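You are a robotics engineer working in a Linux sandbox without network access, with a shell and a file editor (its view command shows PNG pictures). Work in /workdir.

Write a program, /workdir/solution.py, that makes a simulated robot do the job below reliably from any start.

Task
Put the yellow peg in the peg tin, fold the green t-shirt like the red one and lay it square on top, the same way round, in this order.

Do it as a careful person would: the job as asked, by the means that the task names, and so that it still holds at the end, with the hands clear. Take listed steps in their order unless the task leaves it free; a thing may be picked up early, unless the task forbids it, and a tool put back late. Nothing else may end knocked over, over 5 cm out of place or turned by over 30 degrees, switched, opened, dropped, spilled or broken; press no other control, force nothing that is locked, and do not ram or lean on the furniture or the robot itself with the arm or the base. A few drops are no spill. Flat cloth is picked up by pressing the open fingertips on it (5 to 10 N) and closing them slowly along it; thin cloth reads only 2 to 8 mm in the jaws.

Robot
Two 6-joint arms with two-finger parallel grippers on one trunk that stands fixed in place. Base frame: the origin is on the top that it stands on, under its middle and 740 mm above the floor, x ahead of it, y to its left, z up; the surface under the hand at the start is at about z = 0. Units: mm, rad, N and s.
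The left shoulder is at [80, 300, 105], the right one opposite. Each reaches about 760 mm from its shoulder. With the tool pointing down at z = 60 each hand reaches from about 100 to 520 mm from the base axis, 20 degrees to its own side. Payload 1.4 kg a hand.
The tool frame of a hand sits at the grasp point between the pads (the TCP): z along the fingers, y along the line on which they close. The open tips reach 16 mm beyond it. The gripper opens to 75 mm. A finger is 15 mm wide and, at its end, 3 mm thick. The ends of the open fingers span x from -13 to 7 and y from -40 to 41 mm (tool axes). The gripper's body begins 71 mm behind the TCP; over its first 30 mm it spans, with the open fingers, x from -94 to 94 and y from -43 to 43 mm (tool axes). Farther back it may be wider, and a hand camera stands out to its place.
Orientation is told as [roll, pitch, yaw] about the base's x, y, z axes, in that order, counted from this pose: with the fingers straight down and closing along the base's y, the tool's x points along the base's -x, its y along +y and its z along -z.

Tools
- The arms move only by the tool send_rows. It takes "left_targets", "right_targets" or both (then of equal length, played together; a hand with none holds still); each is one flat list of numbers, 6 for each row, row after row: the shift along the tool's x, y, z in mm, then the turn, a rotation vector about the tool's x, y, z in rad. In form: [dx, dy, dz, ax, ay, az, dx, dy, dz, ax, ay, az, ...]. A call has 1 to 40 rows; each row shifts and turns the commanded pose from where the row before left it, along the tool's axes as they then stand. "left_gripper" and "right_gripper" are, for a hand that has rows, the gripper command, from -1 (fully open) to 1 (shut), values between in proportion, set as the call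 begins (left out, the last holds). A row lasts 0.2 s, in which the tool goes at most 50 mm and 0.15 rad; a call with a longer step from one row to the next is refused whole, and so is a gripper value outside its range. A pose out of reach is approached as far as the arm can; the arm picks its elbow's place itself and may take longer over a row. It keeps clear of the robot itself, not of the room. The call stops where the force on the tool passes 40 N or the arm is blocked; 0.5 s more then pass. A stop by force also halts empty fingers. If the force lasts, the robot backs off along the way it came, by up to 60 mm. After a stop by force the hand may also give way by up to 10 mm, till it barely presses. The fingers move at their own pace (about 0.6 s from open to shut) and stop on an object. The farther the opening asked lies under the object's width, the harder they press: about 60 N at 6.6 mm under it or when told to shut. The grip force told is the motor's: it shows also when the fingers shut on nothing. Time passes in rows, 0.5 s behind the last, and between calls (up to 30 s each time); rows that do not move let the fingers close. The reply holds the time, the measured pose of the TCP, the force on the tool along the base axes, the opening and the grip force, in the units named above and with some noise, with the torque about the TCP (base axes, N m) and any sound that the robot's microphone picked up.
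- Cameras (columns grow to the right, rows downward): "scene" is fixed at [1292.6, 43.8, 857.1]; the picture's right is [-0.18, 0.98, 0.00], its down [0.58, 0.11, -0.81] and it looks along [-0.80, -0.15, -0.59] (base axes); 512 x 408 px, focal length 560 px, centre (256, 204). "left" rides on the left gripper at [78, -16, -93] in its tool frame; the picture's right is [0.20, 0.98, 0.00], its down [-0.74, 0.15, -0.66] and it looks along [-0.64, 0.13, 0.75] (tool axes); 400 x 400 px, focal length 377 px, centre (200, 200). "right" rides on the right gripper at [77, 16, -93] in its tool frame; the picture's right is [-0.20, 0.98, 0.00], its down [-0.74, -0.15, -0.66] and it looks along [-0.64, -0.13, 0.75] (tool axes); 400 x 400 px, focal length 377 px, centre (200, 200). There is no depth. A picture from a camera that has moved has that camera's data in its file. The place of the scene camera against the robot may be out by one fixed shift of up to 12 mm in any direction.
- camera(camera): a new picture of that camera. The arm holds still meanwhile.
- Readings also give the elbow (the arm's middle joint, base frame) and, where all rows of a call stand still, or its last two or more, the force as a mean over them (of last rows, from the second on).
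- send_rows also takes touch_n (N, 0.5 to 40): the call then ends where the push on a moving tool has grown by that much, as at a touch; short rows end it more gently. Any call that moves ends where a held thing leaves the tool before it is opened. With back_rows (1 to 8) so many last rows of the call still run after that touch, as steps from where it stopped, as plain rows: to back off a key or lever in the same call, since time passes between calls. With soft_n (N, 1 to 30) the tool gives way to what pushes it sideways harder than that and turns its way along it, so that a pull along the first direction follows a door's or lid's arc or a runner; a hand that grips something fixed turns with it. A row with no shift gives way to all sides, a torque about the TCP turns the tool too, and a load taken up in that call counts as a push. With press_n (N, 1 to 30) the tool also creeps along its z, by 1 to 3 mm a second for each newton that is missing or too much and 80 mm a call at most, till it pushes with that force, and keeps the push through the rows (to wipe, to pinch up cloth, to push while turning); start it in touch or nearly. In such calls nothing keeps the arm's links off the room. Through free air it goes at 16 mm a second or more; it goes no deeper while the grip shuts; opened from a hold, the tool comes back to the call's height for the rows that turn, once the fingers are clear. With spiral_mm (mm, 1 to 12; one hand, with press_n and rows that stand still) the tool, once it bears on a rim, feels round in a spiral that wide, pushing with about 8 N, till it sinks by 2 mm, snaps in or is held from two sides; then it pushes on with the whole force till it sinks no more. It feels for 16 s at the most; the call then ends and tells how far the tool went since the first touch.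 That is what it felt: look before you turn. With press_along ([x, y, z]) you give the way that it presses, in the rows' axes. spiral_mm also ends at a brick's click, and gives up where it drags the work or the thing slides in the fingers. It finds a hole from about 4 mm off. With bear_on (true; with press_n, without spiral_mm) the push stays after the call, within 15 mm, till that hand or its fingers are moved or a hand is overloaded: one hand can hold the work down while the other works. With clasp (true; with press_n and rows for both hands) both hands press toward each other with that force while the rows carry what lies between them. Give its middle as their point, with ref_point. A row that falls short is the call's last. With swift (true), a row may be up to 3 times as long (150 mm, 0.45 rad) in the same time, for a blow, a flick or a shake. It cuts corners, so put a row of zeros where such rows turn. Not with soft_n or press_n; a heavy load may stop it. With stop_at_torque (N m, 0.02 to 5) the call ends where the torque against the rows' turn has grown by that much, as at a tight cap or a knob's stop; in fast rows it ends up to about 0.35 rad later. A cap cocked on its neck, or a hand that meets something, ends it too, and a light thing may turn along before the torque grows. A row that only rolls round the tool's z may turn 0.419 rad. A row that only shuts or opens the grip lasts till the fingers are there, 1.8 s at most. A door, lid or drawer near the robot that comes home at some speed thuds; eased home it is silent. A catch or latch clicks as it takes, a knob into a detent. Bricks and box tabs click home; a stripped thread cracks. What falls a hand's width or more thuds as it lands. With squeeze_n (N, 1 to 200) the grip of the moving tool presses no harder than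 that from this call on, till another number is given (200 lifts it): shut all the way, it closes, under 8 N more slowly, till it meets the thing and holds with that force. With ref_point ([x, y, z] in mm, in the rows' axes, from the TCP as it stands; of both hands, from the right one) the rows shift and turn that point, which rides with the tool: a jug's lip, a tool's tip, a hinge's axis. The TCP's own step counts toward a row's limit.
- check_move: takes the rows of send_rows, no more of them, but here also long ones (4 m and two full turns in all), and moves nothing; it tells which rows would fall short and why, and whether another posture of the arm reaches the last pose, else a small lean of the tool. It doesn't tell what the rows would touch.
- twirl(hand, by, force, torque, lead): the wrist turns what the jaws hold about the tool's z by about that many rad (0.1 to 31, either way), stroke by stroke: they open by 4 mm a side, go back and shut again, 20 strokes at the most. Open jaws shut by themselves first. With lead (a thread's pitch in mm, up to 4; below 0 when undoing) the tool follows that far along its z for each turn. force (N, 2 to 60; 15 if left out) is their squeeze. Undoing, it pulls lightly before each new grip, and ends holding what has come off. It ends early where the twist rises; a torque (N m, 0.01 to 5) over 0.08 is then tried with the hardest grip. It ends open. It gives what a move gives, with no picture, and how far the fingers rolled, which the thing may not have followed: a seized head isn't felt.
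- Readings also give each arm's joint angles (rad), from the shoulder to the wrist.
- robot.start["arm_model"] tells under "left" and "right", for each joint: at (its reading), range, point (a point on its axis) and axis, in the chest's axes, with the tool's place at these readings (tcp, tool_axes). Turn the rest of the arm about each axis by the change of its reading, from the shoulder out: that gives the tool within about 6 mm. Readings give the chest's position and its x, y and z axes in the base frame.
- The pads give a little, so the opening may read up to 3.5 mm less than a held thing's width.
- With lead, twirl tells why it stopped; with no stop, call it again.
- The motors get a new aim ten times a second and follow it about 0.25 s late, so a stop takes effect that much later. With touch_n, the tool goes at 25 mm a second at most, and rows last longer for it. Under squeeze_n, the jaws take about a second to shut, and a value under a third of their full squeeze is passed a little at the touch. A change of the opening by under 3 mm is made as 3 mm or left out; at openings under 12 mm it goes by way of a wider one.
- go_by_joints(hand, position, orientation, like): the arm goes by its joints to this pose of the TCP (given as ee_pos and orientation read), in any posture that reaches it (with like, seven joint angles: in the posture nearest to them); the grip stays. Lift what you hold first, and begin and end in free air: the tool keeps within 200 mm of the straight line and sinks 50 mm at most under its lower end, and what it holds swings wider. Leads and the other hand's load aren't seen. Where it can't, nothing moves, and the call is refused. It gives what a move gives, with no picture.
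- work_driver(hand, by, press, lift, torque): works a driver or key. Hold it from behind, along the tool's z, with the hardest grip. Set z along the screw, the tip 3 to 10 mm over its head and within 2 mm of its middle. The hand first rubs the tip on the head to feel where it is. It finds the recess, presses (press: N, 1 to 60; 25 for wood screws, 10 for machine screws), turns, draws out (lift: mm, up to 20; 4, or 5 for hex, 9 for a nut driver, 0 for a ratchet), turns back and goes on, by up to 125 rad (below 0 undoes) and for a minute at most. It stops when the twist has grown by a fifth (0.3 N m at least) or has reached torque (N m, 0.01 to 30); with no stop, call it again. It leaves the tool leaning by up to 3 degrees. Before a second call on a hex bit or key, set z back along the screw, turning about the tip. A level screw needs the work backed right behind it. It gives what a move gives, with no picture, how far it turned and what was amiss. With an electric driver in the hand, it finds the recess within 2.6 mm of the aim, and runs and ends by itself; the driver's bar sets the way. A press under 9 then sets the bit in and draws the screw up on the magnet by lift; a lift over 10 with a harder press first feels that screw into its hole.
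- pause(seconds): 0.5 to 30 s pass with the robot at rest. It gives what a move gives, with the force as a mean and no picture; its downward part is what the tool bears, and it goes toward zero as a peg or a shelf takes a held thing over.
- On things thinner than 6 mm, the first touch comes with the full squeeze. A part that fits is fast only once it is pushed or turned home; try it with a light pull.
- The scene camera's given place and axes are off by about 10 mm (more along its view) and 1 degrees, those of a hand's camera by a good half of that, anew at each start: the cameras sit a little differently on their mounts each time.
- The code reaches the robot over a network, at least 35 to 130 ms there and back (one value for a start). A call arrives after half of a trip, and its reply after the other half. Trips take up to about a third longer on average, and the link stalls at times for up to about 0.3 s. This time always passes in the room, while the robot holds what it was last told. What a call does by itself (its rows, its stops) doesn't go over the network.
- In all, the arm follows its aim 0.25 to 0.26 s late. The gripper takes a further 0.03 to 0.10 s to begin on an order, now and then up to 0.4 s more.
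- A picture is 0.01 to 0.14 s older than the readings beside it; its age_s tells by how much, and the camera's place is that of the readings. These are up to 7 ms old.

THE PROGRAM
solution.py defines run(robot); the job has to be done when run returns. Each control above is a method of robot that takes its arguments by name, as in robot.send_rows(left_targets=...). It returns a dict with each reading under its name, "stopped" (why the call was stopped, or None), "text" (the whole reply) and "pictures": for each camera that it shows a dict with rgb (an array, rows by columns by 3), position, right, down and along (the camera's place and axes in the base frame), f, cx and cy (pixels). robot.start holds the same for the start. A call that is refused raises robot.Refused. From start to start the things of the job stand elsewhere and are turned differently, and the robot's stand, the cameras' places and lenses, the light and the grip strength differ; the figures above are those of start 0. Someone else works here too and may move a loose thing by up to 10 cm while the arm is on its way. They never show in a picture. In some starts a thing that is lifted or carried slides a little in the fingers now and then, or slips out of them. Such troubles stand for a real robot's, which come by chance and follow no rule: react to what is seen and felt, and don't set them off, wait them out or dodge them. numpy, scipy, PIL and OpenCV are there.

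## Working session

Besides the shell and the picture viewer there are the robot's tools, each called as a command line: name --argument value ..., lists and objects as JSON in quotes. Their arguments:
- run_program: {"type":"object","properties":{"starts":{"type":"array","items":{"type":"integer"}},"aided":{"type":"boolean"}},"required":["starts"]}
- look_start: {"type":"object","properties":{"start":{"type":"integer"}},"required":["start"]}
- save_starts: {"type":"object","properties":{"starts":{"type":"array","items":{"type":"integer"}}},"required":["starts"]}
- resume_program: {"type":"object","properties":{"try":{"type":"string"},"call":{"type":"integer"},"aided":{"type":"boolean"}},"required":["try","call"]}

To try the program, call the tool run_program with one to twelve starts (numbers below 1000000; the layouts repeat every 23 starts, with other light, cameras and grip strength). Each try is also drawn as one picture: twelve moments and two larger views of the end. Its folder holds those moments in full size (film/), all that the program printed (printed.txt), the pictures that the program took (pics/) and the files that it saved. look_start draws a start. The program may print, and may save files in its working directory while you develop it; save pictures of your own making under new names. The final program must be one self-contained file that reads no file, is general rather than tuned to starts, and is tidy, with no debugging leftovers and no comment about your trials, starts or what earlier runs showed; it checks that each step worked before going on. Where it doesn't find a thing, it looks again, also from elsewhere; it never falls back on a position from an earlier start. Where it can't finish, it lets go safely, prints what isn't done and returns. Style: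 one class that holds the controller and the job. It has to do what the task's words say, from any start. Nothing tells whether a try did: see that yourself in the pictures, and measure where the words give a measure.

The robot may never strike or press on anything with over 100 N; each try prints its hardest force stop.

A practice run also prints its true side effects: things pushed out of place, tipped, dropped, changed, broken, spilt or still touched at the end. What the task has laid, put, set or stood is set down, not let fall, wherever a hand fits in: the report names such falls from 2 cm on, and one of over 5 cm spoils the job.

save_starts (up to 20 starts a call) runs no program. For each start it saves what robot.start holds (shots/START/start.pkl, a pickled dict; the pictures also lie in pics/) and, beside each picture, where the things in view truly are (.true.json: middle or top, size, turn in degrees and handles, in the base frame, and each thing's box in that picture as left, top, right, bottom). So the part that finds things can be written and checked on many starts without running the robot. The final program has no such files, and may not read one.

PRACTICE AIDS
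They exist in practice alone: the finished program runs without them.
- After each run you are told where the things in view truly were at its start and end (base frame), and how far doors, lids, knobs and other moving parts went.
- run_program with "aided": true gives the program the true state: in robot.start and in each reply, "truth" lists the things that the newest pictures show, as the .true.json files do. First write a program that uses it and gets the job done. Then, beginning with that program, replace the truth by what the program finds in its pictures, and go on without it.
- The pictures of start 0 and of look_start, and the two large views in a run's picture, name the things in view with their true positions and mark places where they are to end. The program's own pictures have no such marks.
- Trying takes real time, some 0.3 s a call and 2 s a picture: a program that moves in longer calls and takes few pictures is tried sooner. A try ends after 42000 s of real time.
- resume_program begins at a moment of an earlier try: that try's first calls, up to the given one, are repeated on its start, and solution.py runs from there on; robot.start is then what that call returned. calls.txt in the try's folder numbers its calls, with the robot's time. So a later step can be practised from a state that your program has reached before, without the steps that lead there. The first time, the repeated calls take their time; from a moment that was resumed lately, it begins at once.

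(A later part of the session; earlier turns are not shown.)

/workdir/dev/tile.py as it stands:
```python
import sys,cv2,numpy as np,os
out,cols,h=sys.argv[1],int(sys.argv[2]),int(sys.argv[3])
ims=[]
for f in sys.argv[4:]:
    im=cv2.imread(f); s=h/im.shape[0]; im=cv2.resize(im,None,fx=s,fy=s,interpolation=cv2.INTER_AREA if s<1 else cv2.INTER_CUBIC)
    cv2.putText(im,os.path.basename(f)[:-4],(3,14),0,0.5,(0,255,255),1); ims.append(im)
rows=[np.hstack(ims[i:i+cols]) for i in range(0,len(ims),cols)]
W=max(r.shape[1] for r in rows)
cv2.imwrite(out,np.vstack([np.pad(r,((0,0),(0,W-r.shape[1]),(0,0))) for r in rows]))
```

run_program --starts '[400,402,405,408,409,410,412,414,416,417,418,420]' --aided true

```text
start 400: the program ran to its end; ended at 202 s after 99 calls; force stops 0; side effects: none; picture: runs/023_start400/film.png
truly, at the start (base frame, mm): yellow peg middle [523.0, -134.0, 8.0], turned 166.0 degrees; camp tin top [307.0, -227.0, 4.0], turned 50.0 degrees; green t-shirt middle [329.0, 140.0, 2.0], its own corners (two of the hem, then the upper outer ends) [[568.0, 295.0, 2.0], [552.0, -37.0, 2.0], [202.0, -106.0, 3.0], [227.0, 398.0, 3.0]], the middle of its top edge [126.0, 150.0, 2.0], 100% lying open; dolly peg middle [287.0, -260.0, 12.0], turned 140.0 degrees; peg tin middle [307.0, -227.0, 18.0], turned 50.0 degrees; dolly peg middle [290.0, -237.0, 12.0], turned -40.0 degrees; battery charger middle [390.0, -580.0, 150.0], turned -90.0 degrees; lamp battery middle [220.0, -520.0, 141.0], turned 94.0 degrees; folded red t-shirt middle [226.0, 561.0, 31.0], turned 107.0 degrees; folded blue t-shirt middle [224.0, 564.0, 10.0], turned 104.0 degrees; lamp battery middle [220.0, -600.0, 141.0], turned 97.0 degrees; kitchen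 scale middle [70.0, -580.0, 129.0], turned 180.0 degrees
truly, at the end (base frame, mm): yellow peg middle [529.0, -137.0, 8.0], turned 158.0 degrees; camp tin top [307.0, -227.0, 4.0], turned 50.0 degrees; green t-shirt middle [329.0, 140.0, 2.0], its own corners (two of the hem, then the upper outer ends) [[568.0, 295.0, 2.0], [552.0, -37.0, 2.0], [202.0, -106.0, 3.0], [227.0, 398.0, 3.0]], the middle of its top edge [126.0, 150.0, 2.0], 100% lying open; lamp battery middle [220.0, -520.0, 141.0], turned 94.0 degrees; lamp battery middle [220.0, -600.0, 141.0], turned 97.0 degrees; battery charger middle [390.0, -580.0, 150.0], turned -90.0 degrees; kitchen scale middle [70.0, -580.0, 129.0], turned 180.0 degrees; folded red t-shirt middle [226.0, 561.0, 31.0], turned 107.0 degrees; dolly peg middle [287.0, -260.0, 12.0], turned 140.0 degrees; dolly peg middle [290.0, -237.0, 12.0], turned -40.0 degrees; folded blue t-shirt middle [224.0, 564.0, 10.0], turned 104.0 degrees; peg tin middle [307.0, -227.0, 18.0], turned 50.0 degrees

start 402: the program ran to its end; ended at 189 s after 91 calls; force stops 0; side effects: none; picture: runs/023_start402/film.png
truly, at the start (base frame, mm): yellow peg middle [503.0, -252.0, 8.0], turned 91.0 degrees; camp tin top [385.0, -307.0, 4.0], turned 68.0 degrees; green t-shirt middle [345.0, 21.0, 2.0], its own corners (two of the hem, then the upper outer ends) [[566.0, 201.0, 2.0], [586.0, -131.0, 2.0], [246.0, -238.0, 3.0], [214.0, 265.0, 3.0]], the middle of its top edge [143.0, 8.0, 2.0], 100% lying open; peg tin middle [385.0, -307.0, 18.0], turned 68.0 degrees; dolly peg middle [371.0, -322.0, 12.0], turned -22.0 degrees; dolly peg middle [375.0, -344.0, 12.0], turned 158.0 degrees; folded red t-shirt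 middle [362.0, 424.0, 31.0], turned 81.0 degrees; folded blue t-shirt middle [365.0, 438.0, 10.0], turned 79.0 degrees
truly, at the end (base frame, mm): yellow peg middle [506.0, -259.0, 8.0], turned 109.0 degrees; camp tin top [385.0, -307.0, 4.0], turned 68.0 degrees; green t-shirt middle [345.0, 21.0, 2.0], its own corners (two of the hem, then the upper outer ends) [[566.0, 201.0, 2.0], [586.0, -131.0, 2.0], [246.0, -238.0, 3.0], [214.0, 265.0, 3.0]], the middle of its top edge [143.0, 8.0, 2.0], 100% lying open; folded red t-shirt middle [362.0, 424.0, 31.0], turned 81.0 degrees; folded blue t-shirt middle [365.0, 438.0, 10.0], turned 79.0 degrees; dolly peg middle [375.0, -344.0, 12.0], turned 158.0 degrees; dolly peg middle [371.0, -322.0, 12.0], turned -22.0 degrees; peg tin middle [385.0, -307.0, 18.0], turned 68.0 degrees; battery charger middle [390.0, -730.0, 150.0], turned -90.0 degrees; kitchen scale middle [70.0, -730.0, 129.0], turned 180.0 degrees

start 405: the program ran to its end; ended at 229 s after 103 calls; force stops 0; side effects: none; picture: runs/023_start405/film.png
truly, at the start (base frame, mm): yellow peg middle [489.0, -406.0, 8.0], turned -56.0 degrees; camp tin top [478.0, -224.0, 4.0], turned 78.0 degrees; green t-shirt middle [434.0, 46.0, 2.0], its own corners (two of the hem, then the upper outer ends) [[677.0, 196.0, 2.0], [653.0, -137.0, 2.0], [301.0, -197.0, 3.0], [338.0, 307.0, 3.0]], the middle of its top edge [232.0, 61.0, 2.0], 100% lying open; dolly peg middle [467.0, -242.0, 12.0], turned -12.0 degrees; dolly peg middle [475.0, -263.0, 12.0], turned 168.0 degrees; peg tin middle [478.0, -224.0, 18.0], turned 78.0 degrees; folded red t-shirt middle [431.0, 445.0, 31.0], turned 115.0 degrees; folded blue t-shirt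 middle [429.0, 455.0, 10.0], turned 113.0 degrees; lamp battery middle [320.0, -620.0, 141.0], turned 94.0 degrees; battery charger middle [490.0, -680.0, 150.0], turned -90.0 degrees; kitchen scale middle [170.0, -680.0, 129.0], turned 180.0 degrees
truly, at the end (base frame, mm): yellow peg middle [493.0, -405.0, 8.0], turned -67.0 degrees; camp tin top [478.0, -224.0, 4.0], turned 78.0 degrees; green t-shirt middle [434.0, 46.0, 2.0], its own corners (two of the hem, then the upper outer ends) [[677.0, 196.0, 2.0], [653.0, -137.0, 2.0], [301.0, -197.0, 3.0], [338.0, 307.0, 3.0]], the middle of its top edge [232.0, 61.0, 2.0], 100% lying open; lamp battery middle [320.0, -620.0, 141.0], turned 94.0 degrees; folded red t-shirt middle [431.0, 445.0, 31.0], turned 115.0 degrees; kitchen scale middle [170.0, -680.0, 129.0], turned 180.0 degrees; folded blue t-shirt middle [429.0, 455.0, 10.0], turned 113.0 degrees; dolly peg middle [467.0, -242.0, 12.0], turned -12.0 degrees; dolly peg middle [475.0, -263.0, 12.0], turned 168.0 degrees; peg tin middle [478.0, -224.0, 18.0], turned 78.0 degrees; battery charger middle [490.0, -680.0, 150.0], turned -90.0 degrees

start 408: the program ran to its end; ended at 193 s after 93 calls; force stops 0; side effects: none; picture: runs/023_start408/film.png
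truly, at the start (base frame, mm): yellow peg middle [515.0, -236.0, 8.0], turned 60.0 degrees; camp tin top [469.0, -116.0, 4.0], turned 96.0 degrees; green t-shirt middle [355.0, 179.0, 2.0], its own corners (two of the hem, then the upper outer ends) [[591.0, 340.0, 2.0], [582.0, 7.0, 2.0], [233.0, -70.0, 3.0], [247.0, 434.0, 3.0]], the middle of its top edge [152.0, 184.0, 2.0], 100% lying open; dolly peg middle [477.0, -153.0, 12.0], turned -174.0 degrees; dolly peg middle [463.0, -135.0, 12.0], turned 6.0 degrees; peg tin middle [469.0, -116.0, 18.0], turned 96.0 degrees; lamp battery middle [270.0, -600.0, 141.0], turned 97.0 degrees; kitchen scale tare button middle [65.0, -494.0, 139.0], slid to -0.0 (shut 0.0, open 2.0); kitchen scale middle [120.0, -580.0, 129.0], turned 180.0 degrees
truly, at the end (base frame, mm): yellow peg middle [518.0, -222.0, 8.0], turned 59.0 degrees; camp tin top [469.0, -116.0, 4.0], turned 96.0 degrees; green t-shirt middle [355.0, 179.0, 2.0], its own corners (two of the hem, then the upper outer ends) [[591.0, 340.0, 2.0], [582.0, 7.0, 2.0], [233.0, -70.0, 3.0], [247.0, 434.0, 3.0]], the middle of its top edge [152.0, 184.0, 2.0], 100% lying open; lamp battery middle [270.0, -520.0, 141.0], turned 94.0 degrees; lamp battery middle [270.0, -600.0, 141.0], turned 97.0 degrees; kitchen scale tare button middle [65.0, -494.0, 139.0], slid to -0.0 (shut 0.0, open 2.0); kitchen scale middle [120.0, -580.0, 129.0], turned 180.0 degrees; battery charger middle [440.0, -580.0, 150.0], turned -90.0 degrees; folded red t-shirt middle [321.0, 568.0, 31.0], turned 96.0 degrees; folded blue t-shirt middle [319.0, 573.0, 10.0], turned 93.0 degrees
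truly, parts that move: kitchen scale tare button slides from 0 (shut) to 2 (open) mm: -0 at the start, -0 to -0 on the way, -0 at the end

start 409: the program ran to its end; ended at 288 s after 124 calls; force stops 0; side effects: none; picture: runs/023_start409/film.png
truly, at the start (base frame, mm): yellow peg middle [427.0, -303.0, 8.0], turned -94.0 degrees; camp tin top [312.0, -202.0, 4.0], turned 112.0 degrees; green t-shirt middle [355.0, 145.0, 2.0], its own corners (two of the hem, then the upper outer ends) [[573.0, 328.0, 2.0], [598.0, -4.0, 2.0], [262.0, -114.0, 2.0], [221.0, 388.0, 3.0]], the middle of its top edge [153.0, 129.0, 2.0], 100% lying open; dolly peg middle [331.0, -235.0, 12.0], turned -158.0 degrees; dolly peg middle [313.0, -222.0, 12.0], turned 22.0 degrees; peg tin middle [312.0, -202.0, 18.0], turned 112.0 degrees; lamp battery middle [270.0, -520.0, 141.0], turned 94.0 degrees; folded red t-shirt middle [449.0, 556.0, 31.0], turned 60.0 degrees; battery charger middle [440.0, -580.0, 150.0], turned -90.0 degrees; folded blue t-shirt middle [456.0, 558.0, 10.0], turned 57.0 degrees; lamp battery middle [270.0, -600.0, 141.0], turned 97.0 degrees; kitchen scale tare button middle [65.0, -494.0, 139.0], slid to -0.0 (shut 0.0, open 2.0); kitchen scale middle [120.0, -580.0, 129.0], turned 180.0 degrees
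truly, at the end (base frame, mm): yellow peg middle [316.0, -175.0, 12.0], turned -159.0 degrees; camp tin top [312.0, -202.0, 4.0], turned 112.0 degrees; green t-shirt middle [455.0, 556.0, 55.0], its own corners (two of the hem, then the upper outer ends) [[359.0, 559.0, 49.0], [412.0, 629.0, 44.0], [391.0, 537.0, 54.0], [442.0, 609.0, 54.0]], the middle of its top edge [370.0, 619.0, 43.0], 27% lying open; lamp battery middle [270.0, -520.0, 141.0], turned 94.0 degrees; lamp battery middle [270.0, -600.0, 141.0], turned 97.0 degrees; kitchen scale tare button middle [65.0, -494.0, 139.0], slid to -0.0 (shut 0.0, open 2.0); kitchen scale middle [120.0, -580.0, 129.0], turned 180.0 degrees; battery charger middle [440.0, -580.0, 150.0], turned -90.0 degrees; dolly peg middle [331.0, -235.0, 12.0], turned -158.0 degrees; dolly peg middle [313.0, -222.0, 12.0], turned 22.0 degrees; peg tin middle [312.0, -202.0, 18.0], turned 112.0 degrees; folded red t-shirt middle [449.0, 556.0, 31.0], turned 60.0 degrees; folded blue t-shirt middle [456.0, 558.0, 10.0], turned 57.0 degrees
truly, parts that move: kitchen scale tare button slides from 0 (shut) to 2 (open) mm: -0 at the start, -0 to -0 on the way, -0 at the end

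start 410: the program ran to its end; ended at 243 s after 101 calls; force stops 0; side effects: none; picture: runs/023_start410/film.png
truly, at the start (base frame, mm): yellow peg middle [509.0, -238.0, 8.0], turned 66.0 degrees; camp tin top [352.0, -314.0, 4.0], turned 55.0 degrees; green t-shirt middle [321.0, 61.0, 2.0], its own corners (two of the hem, then the upper outer ends) [[538.0, 246.0, 2.0], [565.0, -85.0, 2.0], [227.0, -199.0, 3.0], [186.0, 304.0, 3.0]], the middle of its top edge [119.0, 45.0, 2.0], 100% lying open; peg tin middle [352.0, -314.0, 18.0], turned 55.0 degrees; dolly peg middle [336.0, -326.0, 12.0], turned -35.0 degrees; dolly peg middle [335.0, -348.0, 12.0], turned 145.0 degrees; folded red t-shirt middle [486.0, 396.0, 31.0], turned 94.0 degrees; folded blue t-shirt middle [484.0, 403.0, 10.0], turned 91.0 degrees; battery charger middle [440.0, -680.0, 150.0], turned -90.0 degrees; lamp battery middle [270.0, -700.0, 141.0], turned 97.0 degrees
truly, at the end (base frame, mm): yellow peg middle [498.0, -239.0, 8.0], turned 75.0 degrees; camp tin top [352.0, -314.0, 4.0], turned 55.0 degrees; green t-shirt middle [321.0, 61.0, 2.0], its own corners (two of the hem, then the upper outer ends) [[538.0, 246.0, 2.0], [565.0, -85.0, 2.0], [227.0, -199.0, 3.0], [186.0, 304.0, 3.0]], the middle of its top edge [119.0, 45.0, 2.0], 100% lying open; lamp battery middle [270.0, -620.0, 141.0], turned 94.0 degrees; dolly peg middle [335.0, -348.0, 12.0], turned 145.0 degrees; dolly peg middle [336.0, -326.0, 12.0], turned -35.0 degrees; peg tin middle [352.0, -314.0, 18.0], turned 55.0 degrees; lamp battery middle [270.0, -700.0, 141.0], turned 97.0 degrees; folded red t-shirt middle [486.0, 396.0, 31.0], turned 94.0 degrees; kitchen scale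 middle [120.0, -680.0, 129.0], turned 180.0 degrees; battery charger middle [440.0, -680.0, 150.0], turned -90.0 degrees; folded blue t-shirt middle [484.0, 403.0, 10.0], turned 91.0 degrees

start 412: the program ran to its end; ended at 299 s after 125 calls; force stops 0; side effects: none; picture: runs/023_start412/film.png
truly, at the start (base frame, mm): yellow peg middle [565.0, -92.0, 8.0], turned -67.0 degrees; camp tin top [395.0, -203.0, 4.0], turned 111.0 degrees; green t-shirt middle [329.0, 167.0, 2.0], its own corners (two of the hem, then the upper outer ends) [[573.0, 315.0, 2.0], [547.0, -17.0, 2.0], [195.0, -75.0, 3.0], [234.0, 428.0, 3.0]], the middle of its top edge [127.0, 183.0, 2.0], 100% lying open; dolly peg middle [413.0, -237.0, 12.0], turned -159.0 degrees; dolly peg middle [395.0, -224.0, 12.0], turned 21.0 degrees; peg tin middle [395.0, -203.0, 18.0], turned 111.0 degrees
truly, at the end (base frame, mm): yellow peg middle [401.0, -182.0, 12.0], turned -160.0 degrees; camp tin top [395.0, -203.0, 4.0], turned 111.0 degrees; green t-shirt middle [321.0, 551.0, 55.0], its own corners (two of the hem, then the upper outer ends) [[242.0, 512.0, 50.0], [247.0, 599.0, 49.0], [287.0, 555.0, 51.0], [275.0, 585.0, 50.0]], the middle of its top edge [216.0, 560.0, 43.0], 27% lying open; lamp battery middle [270.0, -520.0, 141.0], turned 94.0 degrees; kitchen scale tare button middle [65.0, -494.0, 139.0], slid to -0.0 (shut 0.0, open 2.0); kitchen scale middle [120.0, -580.0, 129.0], turned 180.0 degrees; battery charger middle [440.0, -580.0, 150.0], turned -90.0 degrees; folded red t-shirt middle [323.0, 544.0, 31.0], turned 89.0 degrees; folded blue t-shirt middle [324.0, 554.0, 10.0], turned 86.0 degrees; dolly peg middle [395.0, -224.0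, 12.0], turned 21.0 degrees; dolly peg middle [413.0, -237.0, 12.0], turned -159.0 degrees; peg tin middle [395.0, -203.0, 18.0], turned 111.0 degrees
truly, parts that move: kitchen scale tare button slides from 0 (shut) to 2 (open) mm: -0 at the start, -0 to -0 on the way, -0 at the end

start 414: the program ran to its end; ended at 309 s after 139 calls; force stops 0; side effects: none; picture: runs/023_start414/film.png
truly, at the start (base frame, mm): yellow peg middle [463.0, -185.0, 8.0], turned -22.0 degrees; camp tin top [386.0, -327.0, 4.0], turned 112.0 degrees; green t-shirt middle [419.0, 60.0, 2.0], its own corners (two of the hem, then the upper outer ends) [[650.0, 227.0, 2.0], [650.0, -106.0, 2.0], [304.0, -192.0, 3.0], [304.0, 312.0, 3.0]], the middle of its top edge [216.0, 60.0, 2.0], 100% lying open; peg tin middle [386.0, -327.0, 18.0], turned 112.0 degrees; dolly peg middle [387.0, -348.0, 12.0], turned 22.0 degrees; dolly peg middle [405.0, -361.0, 12.0], turned -158.0 degrees; folded red t-shirt middle [502.0, 479.0, 31.0], turned 98.0 degrees; folded blue t-shirt middle [500.0, 482.0, 10.0], turned 96.0 degrees; lamp battery middle [320.0, -620.0, 141.0], turned 94.0 degrees; battery charger middle [490.0, -680.0, 150.0], turned -90.0 degrees; kitchen scale middle [170.0, -680.0, 129.0], turned 180.0 degrees
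truly, at the end (base frame, mm): yellow peg middle [384.0, -308.0, 12.0], turned 21.0 degrees; camp tin top [386.0, -327.0, 4.0], turned 112.0 degrees; green t-shirt middle [497.0, 483.0, 55.0], its own corners (two of the hem, then the upper outer ends) [[422.0, 414.0, 49.0], [413.0, 500.0, 44.0], [476.0, 420.0, 62.0], [450.0, 505.0, 51.0]], the middle of its top edge [394.0, 472.0, 43.0], 26% lying open; lamp battery middle [320.0, -620.0, 141.0], turned 94.0 degrees; dolly peg middle [387.0, -348.0, 12.0], turned 22.0 degrees; peg tin middle [386.0, -327.0, 18.0], turned 112.0 degrees; dolly peg middle [405.0, -361.0, 12.0], turned -158.0 degrees; kitchen scale middle [170.0, -680.0, 129.0], turned 180.0 degrees; folded red t-shirt middle [502.0, 479.0, 31.0], turned 98.0 degrees; battery charger middle [490.0, -680.0, 150.0], turned -90.0 degrees; folded blue t-shirt middle [500.0, 482.0, 10.0], turned 96.0 degrees

start 416: the program ran to its end; ended at 190 s after 64 calls; force stops 0; side effects: none; picture: runs/023_start416/film.png
truly, at the start (base frame, mm): yellow peg middle [523.0, -414.0, 8.0], turned -25.0 degrees; camp tin top [428.0, -303.0, 4.0], turned 96.0 degrees; green t-shirt middle [337.0, 27.0, 2.0], its own corners (two of the hem, then the upper outer ends) [[569.0, 192.0, 2.0], [568.0, -141.0, 2.0], [221.0, -225.0, 3.0], [223.0, 280.0, 3.0]], the middle of its top edge [134.0, 28.0, 2.0], 100% lying open; folded red t-shirt middle [320.0, 418.0, 31.0], turned 96.0 degrees; folded blue t-shirt middle [318.0, 422.0, 10.0], turned 94.0 degrees; dolly peg middle [423.0, -322.0, 12.0], turned 6.0 degrees; dolly peg middle [437.0, -340.0, 12.0], turned -174.0 degrees; peg tin middle [428.0, -303.0, 18.0], turned 96.0 degrees
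truly, at the end (base frame, mm): yellow peg middle [427.0, -285.0, 12.0], turned 3.0 degrees; camp tin top [428.0, -303.0, 4.0], turned 96.0 degrees; green t-shirt middle [337.0, 27.0, 2.0], its own corners (two of the hem, then the upper outer ends) [[569.0, 192.0, 2.0], [568.0, -141.0, 2.0], [221.0, -225.0, 3.0], [223.0, 280.0, 3.0]], the middle of its top edge [134.0, 28.0, 2.0], 100% lying open; folded red t-shirt middle [320.0, 418.0, 31.0], turned 96.0 degrees; folded blue t-shirt middle [318.0, 422.0, 10.0], turned 94.0 degrees; dolly peg middle [423.0, -322.0, 12.0], turned 6.0 degrees; dolly peg middle [437.0, -340.0, 12.0], turned -174.0 degrees; peg tin middle [428.0, -303.0, 18.0], turned 96.0 degrees

start 417: the program ran to its end; ended at 208 s after 101 calls; force stops 0; side effects: none; picture: runs/023_start417/film.png
truly, at the start (base frame, mm): yellow peg middle [563.0, -205.0, 8.0], turned -58.0 degrees; camp tin top [492.0, -324.0, 4.0], turned 95.0 degrees; green t-shirt middle [296.0, 48.0, 2.0], its own corners (two of the hem, then the upper outer ends) [[532.0, 208.0, 2.0], [523.0, -125.0, 2.0], [174.0, -201.0, 3.0], [189.0, 303.0, 2.0]], the middle of its top edge [93.0, 54.0, 2.0], 100% lying open; dolly peg middle [487.0, -343.0, 12.0], turned 5.0 degrees; peg tin middle [492.0, -324.0, 18.0], turned 95.0 degrees; dolly peg middle [501.0, -361.0, 12.0], turned -175.0 degrees; folded red t-shirt middle [444.0, 461.0, 31.0], turned 104.0 degrees; folded blue t-shirt middle [442.0, 463.0, 10.0], turned 102.0 degrees; kitchen scale tare button middle [65.0, -594.0, 139.0], slid to -0.0 (shut 0.0, open 2.0)
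truly, at the end (base frame, mm): yellow peg middle [582.0, -211.0, 8.0], turned -52.0 degrees; camp tin top [492.0, -324.0, 4.0], turned 95.0 degrees; green t-shirt middle [296.0, 48.0, 2.0], its own corners (two of the hem, then the upper outer ends) [[532.0, 208.0, 2.0], [523.0, -125.0, 2.0], [174.0, -201.0, 3.0], [189.0, 303.0, 2.0]], the middle of its top edge [93.0, 54.0, 2.0], 100% lying open; kitchen scale tare button middle [65.0, -594.0, 139.0], slid to -0.0 (shut 0.0, open 2.0); folded red t-shirt middle [444.0, 461.0, 31.0], turned 104.0 degrees; folded blue t-shirt middle [442.0, 463.0, 10.0], turned 102.0 degrees; kitchen scale middle [120.0, -680.0, 129.0], turned 180.0 degrees; dolly peg middle [487.0, -343.0, 12.0], turned 5.0 degrees; dolly peg middle [501.0, -361.0, 12.0], turned -175.0 degrees; peg tin middle [492.0, -324.0, 18.0], turned 95.0 degrees
truly, parts that move: kitchen scale tare button slides from 0 (shut) to 2 (open) mm: -0 at the start, -0 to -0 on the way, -0 at the end

start 418: the program ran to its end; ended at 270 s after 129 calls; force stops 0; side effects: none; picture: runs/023_start418/film.png
truly, at the start (base frame, mm): yellow peg middle [503.0, -175.0, 8.0], turned -135.0 degrees; camp tin top [326.0, -231.0, 4.0], turned 99.0 degrees; green t-shirt middle [357.0, 184.0, 2.0], its own corners (two of the hem, then the upper outer ends) [[599.0, 336.0, 2.0], [577.0, 3.0, 2.0], [226.0, -60.0, 3.0], [259.0, 444.0, 3.0]], the middle of its top edge [155.0, 197.0, 2.0], 100% lying open; dolly peg middle [337.0, -268.0, 12.0], turned -171.0 degrees; dolly peg middle [322.0, -251.0, 12.0], turned 9.0 degrees; peg tin middle [326.0, -231.0, 18.0], turned 99.0 degrees; battery charger middle [440.0, -580.0, 150.0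], turned -90.0 degrees; lamp battery middle [270.0, -600.0, 141.0], turned 97.0 degrees; kitchen scale middle [120.0, -580.0, 129.0], turned 180.0 degrees
truly, at the end (base frame, mm): yellow peg middle [332.0, -203.0, 12.0], turned -175.0 degrees; camp tin top [326.0, -231.0, 4.0], turned 99.0 degrees; green t-shirt middle [342.0, 68.0, 7.0], its own corners (two of the hem, then the upper outer ends) [[574.0, 99.0, 8.0], [565.0, 15.0, 7.0], [232.0, 109.0, 19.0], [229.0, 22.0, 22.0]], the middle of its top edge [148.0, 68.0, 2.0], 52% lying open; lamp battery middle [270.0, -520.0, 141.0], turned 94.0 degrees; lamp battery middle [270.0, -600.0, 141.0], turned 97.0 degrees; kitchen scale tare button middle [65.0, -494.0, 139.0], slid to -0.0 (shut 0.0, open 2.0); kitchen scale middle [120.0, -580.0, 129.0], turned 180.0 degrees; battery charger middle [440.0, -580.0, 150.0], turned -90.0 degrees; dolly peg middle [337.0, -268.0, 12.0], turned -171.0 degrees; dolly peg middle [322.0, -251.0, 12.0], turned 9.0 degrees; peg tin middle [326.0, -231.0, 18.0], turned 99.0 degrees; wax tin middle [270.0, -800.0, 130.0], turned 90.0 degrees
truly, parts that move: kitchen scale tare button slides from 0 (shut) to 2 (open) mm: -0 at the start, -0 to -0 on the way, -0 at the end

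start 420: the program ran to its end; ended at 407 s after 169 calls; force stops 0; side effects: none; picture: runs/023_start420/film.png
truly, at the start (base frame, mm): yellow peg middle [498.0, -290.0, 8.0], turned -80.0 degrees; camp tin top [359.0, -364.0, 4.0], turned 106.0 degrees; green t-shirt middle [461.0, 17.0, 2.0], its own corners (two of the hem, then the upper outer ends) [[690.0, 187.0, 2.0], [695.0, -146.0, 2.0], [350.0, -237.0, 3.0], [342.0, 267.0, 3.0]], the middle of its top edge [258.0, 14.0, 2.0], 100% lying open; peg tin middle [359.0, -364.0, 18.0], turned 106.0 degrees; dolly peg middle [358.0, -384.0, 12.0], turned 16.0 degrees; dolly peg middle [375.0, -399.0, 12.0], turned -164.0 degrees; folded red t-shirt middle [366.0, 442.0, 31.0], turned 70.0 degrees; folded blue t-shirt middle [371.0, 447.0, 10.0], turned 68.0 degrees; lamp battery middle [320.0, -670.0, 141.0], turned 94.0 degrees; kitchen scale tare button middle [115.0, -644.0, 139.0], slid to -0.0 (shut 0.0, open 2.0)
truly, at the end (base frame, mm): yellow peg middle [363.0, -347.0, 12.0], turned 15.0 degrees; camp tin top [359.0, -364.0, 4.0], turned 106.0 degrees; green t-shirt middle [370.0, 459.0, 54.0], its own corners (two of the hem, then the upper outer ends) [[281.0, 461.0, 50.0], [312.0, 529.0, 47.0], [322.0, 417.0, 55.0], [336.0, 508.0, 55.0]], the middle of its top edge [263.0, 490.0, 42.0], 27% lying open; folded red t-shirt middle [366.0, 442.0, 31.0], turned 70.0 degrees; dolly peg middle [358.0, -384.0, 12.0], turned 16.0 degrees; peg tin middle [359.0, -364.0, 18.0], turned 106.0 degrees; dolly peg middle [375.0, -399.0, 12.0], turned -164.0 degrees; lamp battery middle [320.0, -670.0, 141.0], turned 94.0 degrees; folded blue t-shirt middle [371.0, 447.0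, 10.0], turned 68.0 degrees; kitchen scale tare button middle [115.0, -644.0, 139.0], slid to -0.0 (shut 0.0, open 2.0); kitchen scale middle [170.0, -730.0, 129.0], turned 180.0 degrees
truly, parts that move: kitchen scale tare button slides from 0 (shut) to 2 (open) mm: -0 at the start, -0 to -0 on the way, -0 at the end
```

```bash
cd /workdir; for d in runs/023_*; do echo "$d $(tail -1 $d/out.txt | cut -c1-0) $(grep -E '^(Stopped|The )' $d/out.txt | cut -c1-100) $(grep -o 'w=[0-9]*' $d/out.txt | tail -1)"; done; for n in 402 417; do sed -n '/===== putting/,+22p' runs/023_start$n/out.txt | cut -c1-150; done; grep -h calib runs/023_*/out.txt | awk 'NR%3==0'; grep -c calib runs/023_*/out.txt | tr '\n' ' '
```

```text
runs/023_start400  Stopped: the yellow peg is not in the tin. Not done: putting the peg in the tin, folding the right s w=1260
runs/023_start402  Stopped: the yellow peg is not in the tin. Not done: putting the peg in the tin, folding the right s w=1174
runs/023_start405  Stopped: the yellow peg is not in the tin. Not done: putting the peg in the tin, folding the right s w=1248
runs/023_start408  Stopped: the yellow peg is not in the tin. Not done: putting the peg in the tin, folding the right s w=1149
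runs/023_start409  The peg is in the tin and the green shirt lies folded on the red one. w=3178
runs/023_start410  Stopped: the yellow peg is not in the tin. Not done: putting the peg in the tin, folding the right s w=1410
runs/023_start412  The peg is in the tin and the green shirt lies folded on the red one. w=3013
runs/023_start414  The peg is in the tin and the green shirt lies folded on the red one. w=3025
runs/023_start416  Stopped: can't make out the peg tin. Not done: putting the peg in the tin, folding the right side, f w=1030
runs/023_start417  Stopped: the yellow peg is not in the tin. Not done: putting the peg in the tin, folding the right s w=1303
runs/023_start418  Stopped: the fingers get no hold of the green shirt. Not done: folding the shirt across, turning the w=2352
runs/023_start420  Stopped: the green shirt lies 25 mm off the red one. Not done: checking the pile. w=3321
#22 t=60.5 w=317 ===== putting the peg in the tin
#24 t=63.7 w=335 find the peg tin pic 10 [ 384. -306.  156.] 1.21
      truth {'centre': [385.0, -307.0, 18.0], 'yaw': 68.0, 'tilt': 0, 'foot_top_z': [0.0, 35.0]}
#24 t=63.7 w=335 find the yellow peg pic 10 [ 502. -252.   92.] 1.3
      truth {'centre': [503.0, -252.0, 8.0], 'yaw': 91.0, 'tilt': 0, 'foot_top_z': [0.0, 16.0]}
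#29 t=70.4 w=368 pick_peg right [ 502. -253.   30.] err [-0. -3.  4.] F [ 6. -0.  2.] gap 42.0
#30 t=71.7 w=374 pick_peg right [ 503. -250.    9.] err [ 1. -3.  6.] F [-1. -0.  2.] gap 42.0
#31 t=74.7 w=391 pick_peg right [ 502. -250.    6.] err [-0. -3.  3.] F [-1. -1.  2.] gap 15.4
#32 t=76.1 w=401 rise right [ 498. -252.   40.] err [ -4.  -2. -12.] F [ 1. -0. -3.] gap 15.4
#33 t=79.9 w=430 set_peg_down right [ 369. -277.   50.] err [-0. -0. -2.] F [ 7. -1.  1.] gap 15.4
#35 t=83.9 w=462 set_peg_down right [ 500. -253.   55.] err [-2. -3.  3.] F [-1.  0. -1.] gap 15.4
#36 t=85.7 w=476 set_peg_down right [ 502. -253.   12.] err [-0. -2.  7.] F [ 1. -0.  2.] gap 15.4
#37 t=87.1 w=483 set_peg_down right [ 501. -253.   11.] err [-1. -2.  5.] F [-2. -0.  1.] gap 28.4
#38 t=88.5 w=491 rise right [ 503. -253.  101.] err [ 2.  0. -9.] F [2. 0. 0.] gap 28.4
#40 t=90.7 w=504 find the peg tin pic 14 [ 386. -306.  156.] 1.39
      truth {'centre': [385.0, -307.0, 18.0], 'yaw': 68.0, 'tilt': 0, 'foot_top_z': [0.0, 35.0]}
#40 t=90.7 w=504 find the yellow peg pic 14 [ 498. -256.   92.] 1.06
      truth {'centre': [499.0, -255.0, 8.0], 'yaw': 97.0, 'tilt': 0, 'foot_top_z': [0.0, 16.0]}
#45 t=97.4 w=539 pick_peg right [ 499. -257.   32.] err [ 1. -5.  6.] F [ 0. -1.  3.] gap 41.9
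#46 t=98.8 w=547 pick_peg right [ 498. -250.   10.] err [ 2. -3.  7.] F [ 1. -0.  1.] gap 41.9
#47 t=101.8 w=563 pick_peg right [ 498. -248.    7.] err [ 1. -2.  4.] F [ 1. -1.  2.] gap 15.4
#48 t=103.1 w=574 rise right [ 494. -250.   43.] err [ -4.  -1. -10.] F [ 1. -1. -2.] gap 15.4
#49 t=107.1 w=608 set_peg_down right [ 372. -276.   52.] err [ 0.  0. -1.] F [2. 0. 0.] gap 15.4
#22 t=59.6 w=309 ===== putting the peg in the tin
#24 t=62.6 w=325 find the peg tin pic 10 [ 496. -328.    3.] 0.81
#26 t=71.1 w=366 find the peg tin pic 11 [ 496. -328.    3.] 1.02
      truth {'centre': [492.0, -324.0, 18.0], 'yaw': 95.0, 'tilt': 0, 'foot_top_z': [0.0, 35.0]}
#26 t=71.1 w=367 find the yellow peg pic 11 [ 564. -210.  124.] 1.23
      truth {'centre': [563.0, -205.0, 8.0], 'yaw': -58.0, 'tilt': 0, 'foot_top_z': [0.0, 16.0]}
#31 t=78.5 w=404 pick_peg right [ 568. -207.   31.] err [-0.  1.  5.] F [-6. -0. -1.] gap 42.0
#32 t=79.8 w=410 pick_peg right [ 568. -208.   10.] err [-0.  1.  6.] F [-1.  1.  0.] gap 42.0
#33 t=82.6 w=429 pick_peg right [ 569. -208.    9.] err [1. 0. 5.] F [-7. -0. -1.] gap 15.4
#34 t=84.0 w=439 rise right [ 570. -208.   47.] err [ 0.  1. -9.] F [ 4.  2. -0.] gap 15.4
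#35 t=86.9 w=465 set_peg_down right [ 470. -309.   50.] err [ 0. -0. -5.] F [ 1. -0.  0.] gap 15.4
#37 t=89.9 w=489 set_peg_down right [ 567. -211.   59.] err [-2. -3.  3.] F [-12.  -2.  -3.] gap 15.4
#38 t=91.7 w=504 set_peg_down right [ 570. -209.   17.] err [ 0. -1.  8.] F [ 1. -0.  2.] gap 15.4
#39 t=93.0 w=512 set_peg_down right [ 571. -209.   16.] err [ 2. -1.  7.] F [1. 0. 1.] gap 28.3
#40 t=94.4 w=519 rise right [ 569. -211.  100.] err [ -2.  -2. -10.] F [-6. -1. -4.] gap 28.3
#42 t=100.2 w=550 find the peg tin pic 15 [ 494. -328.    3.] 1.05
      truth {'centre': [492.0, -324.0, 18.0], 'yaw': 95.0, 'tilt': 0, 'foot_top_z': [0.0, 35.0]}
#42 t=100.2 w=551 find the yellow peg pic 15 [ 570. -214.  124.] 0.69
#44 t=102.5 w=563 find the yellow peg pic 16 [ 572. -206.  124.] 1.26
      truth {'centre': [572.0, -204.0, 8.0], 'yaw': -55.0, 'tilt': 0, 'foot_top_z': [0.0, 16.0]}
#49 t=112.2 w=628 pick_peg right [ 579. -207.   33.] err [1. 1. 7.] F [6. 1. 2.] gap 42.0
#50 t=113.5 w=638 pick_peg right [ 579. -208.   12.] err [2. 1. 8.] F [2. 1. 2.] gap 42.0
#51 t=116.3 w=659 pick_peg right [ 578. -209.    5.] err [0. 0. 1.] F [-2.  1.  0.] gap 15.4
#22 t=60.1 w=316 calib 1.6 [126.2 153.9  -3.2]
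#22 t=60.5 w=317 calib 1.8 [146.7  12.9   3. ]
#24 t=73.6 w=346 calib 1.1 [234.1  62.9  -4.3]
#22 t=61.4 w=283 calib 1.4 [155.9 184.4  -1.4]
#22 t=59.9 w=326 calib 1.3 [153.5 130.8   4.4]
#22 t=61.2 w=286 calib 1.6 [120.   43.2   5. ]
#22 t=60.2 w=290 calib 1.0 [128.4 185.1  -4.5]
#22 t=59.6 w=283 calib 1.3 [219.5  62.1  -0.3]
#22 t=59.3 w=307 calib 1.1 [136.5  29.3  -0.3]
#22 t=59.6 w=309 calib 1.0 [95.3 55.6 -2. ]
#22 t=59.2 w=278 calib 2.7 [155.7 195.9  -3.3]
#22 t=59.3 w=300 calib 1.4 [261.8  14.6   0.6]
runs/023_start400/out.txt:3 runs/023_start402/out.txt:3 runs/023_start405/out.txt:3 runs/023_start408/out.txt:3 runs/023_start409/out.txt:3 runs/023_start410/out.txt:3 runs/023_start412/out.txt:3 runs/023_start414/out.txt:3 runs/023_start416/out.txt:3 runs/023_start417/out.txt:3 runs/023_start418/out.txt:3 runs/023_start420/out.txt:3 cut: invalid decreasing range
Try 'cut --help' for more information.
cut: invalid decreasing range
Try 'cut --help' for more information.
cut: invalid decreasing range
Try 'cut --help' for more information.
cut: invalid decreasing range
Try 'cut --help' for more information.
cut: invalid decreasing range
Try 'cut --help' for more information.
cut: invalid decreasing range
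Try 'cut --help' for more information.
cut: invalid decreasing range
Try 'cut --help' for more information.
cut: invalid decreasing range
Try 'cut --help' for more information.
cut: invalid decreasing range
Try 'cut --help' for more information.
cut: invalid decreasing range
Try 'cut --help' for more information.
cut: invalid decreasing range
Try 'cut --help' for more information.
cut: invalid decreasing range
Try 'cut --help' for more information.
```

```bash
cd /workdir; F=""; for n in 409 412 414 420; do F="$F $(ls runs/023_start$n/pics/*left.png | tail -1)"; done;  for n in 409 412 414 420; do F="$F $(ls runs/023_start$n/film/*.png | tail -1)"; done; ls runs/023_start409/film; python3 dev/tile.py view/t.png 4 400 $F
```

```text
00_0s.png
01_26s.png
02_48s.png
03_75s.png
04_95s.png
05_113s.png
06_135s.png
07_153s.png
08_180s.png
09_222s.png
10_262s.png
11_288s.png
```

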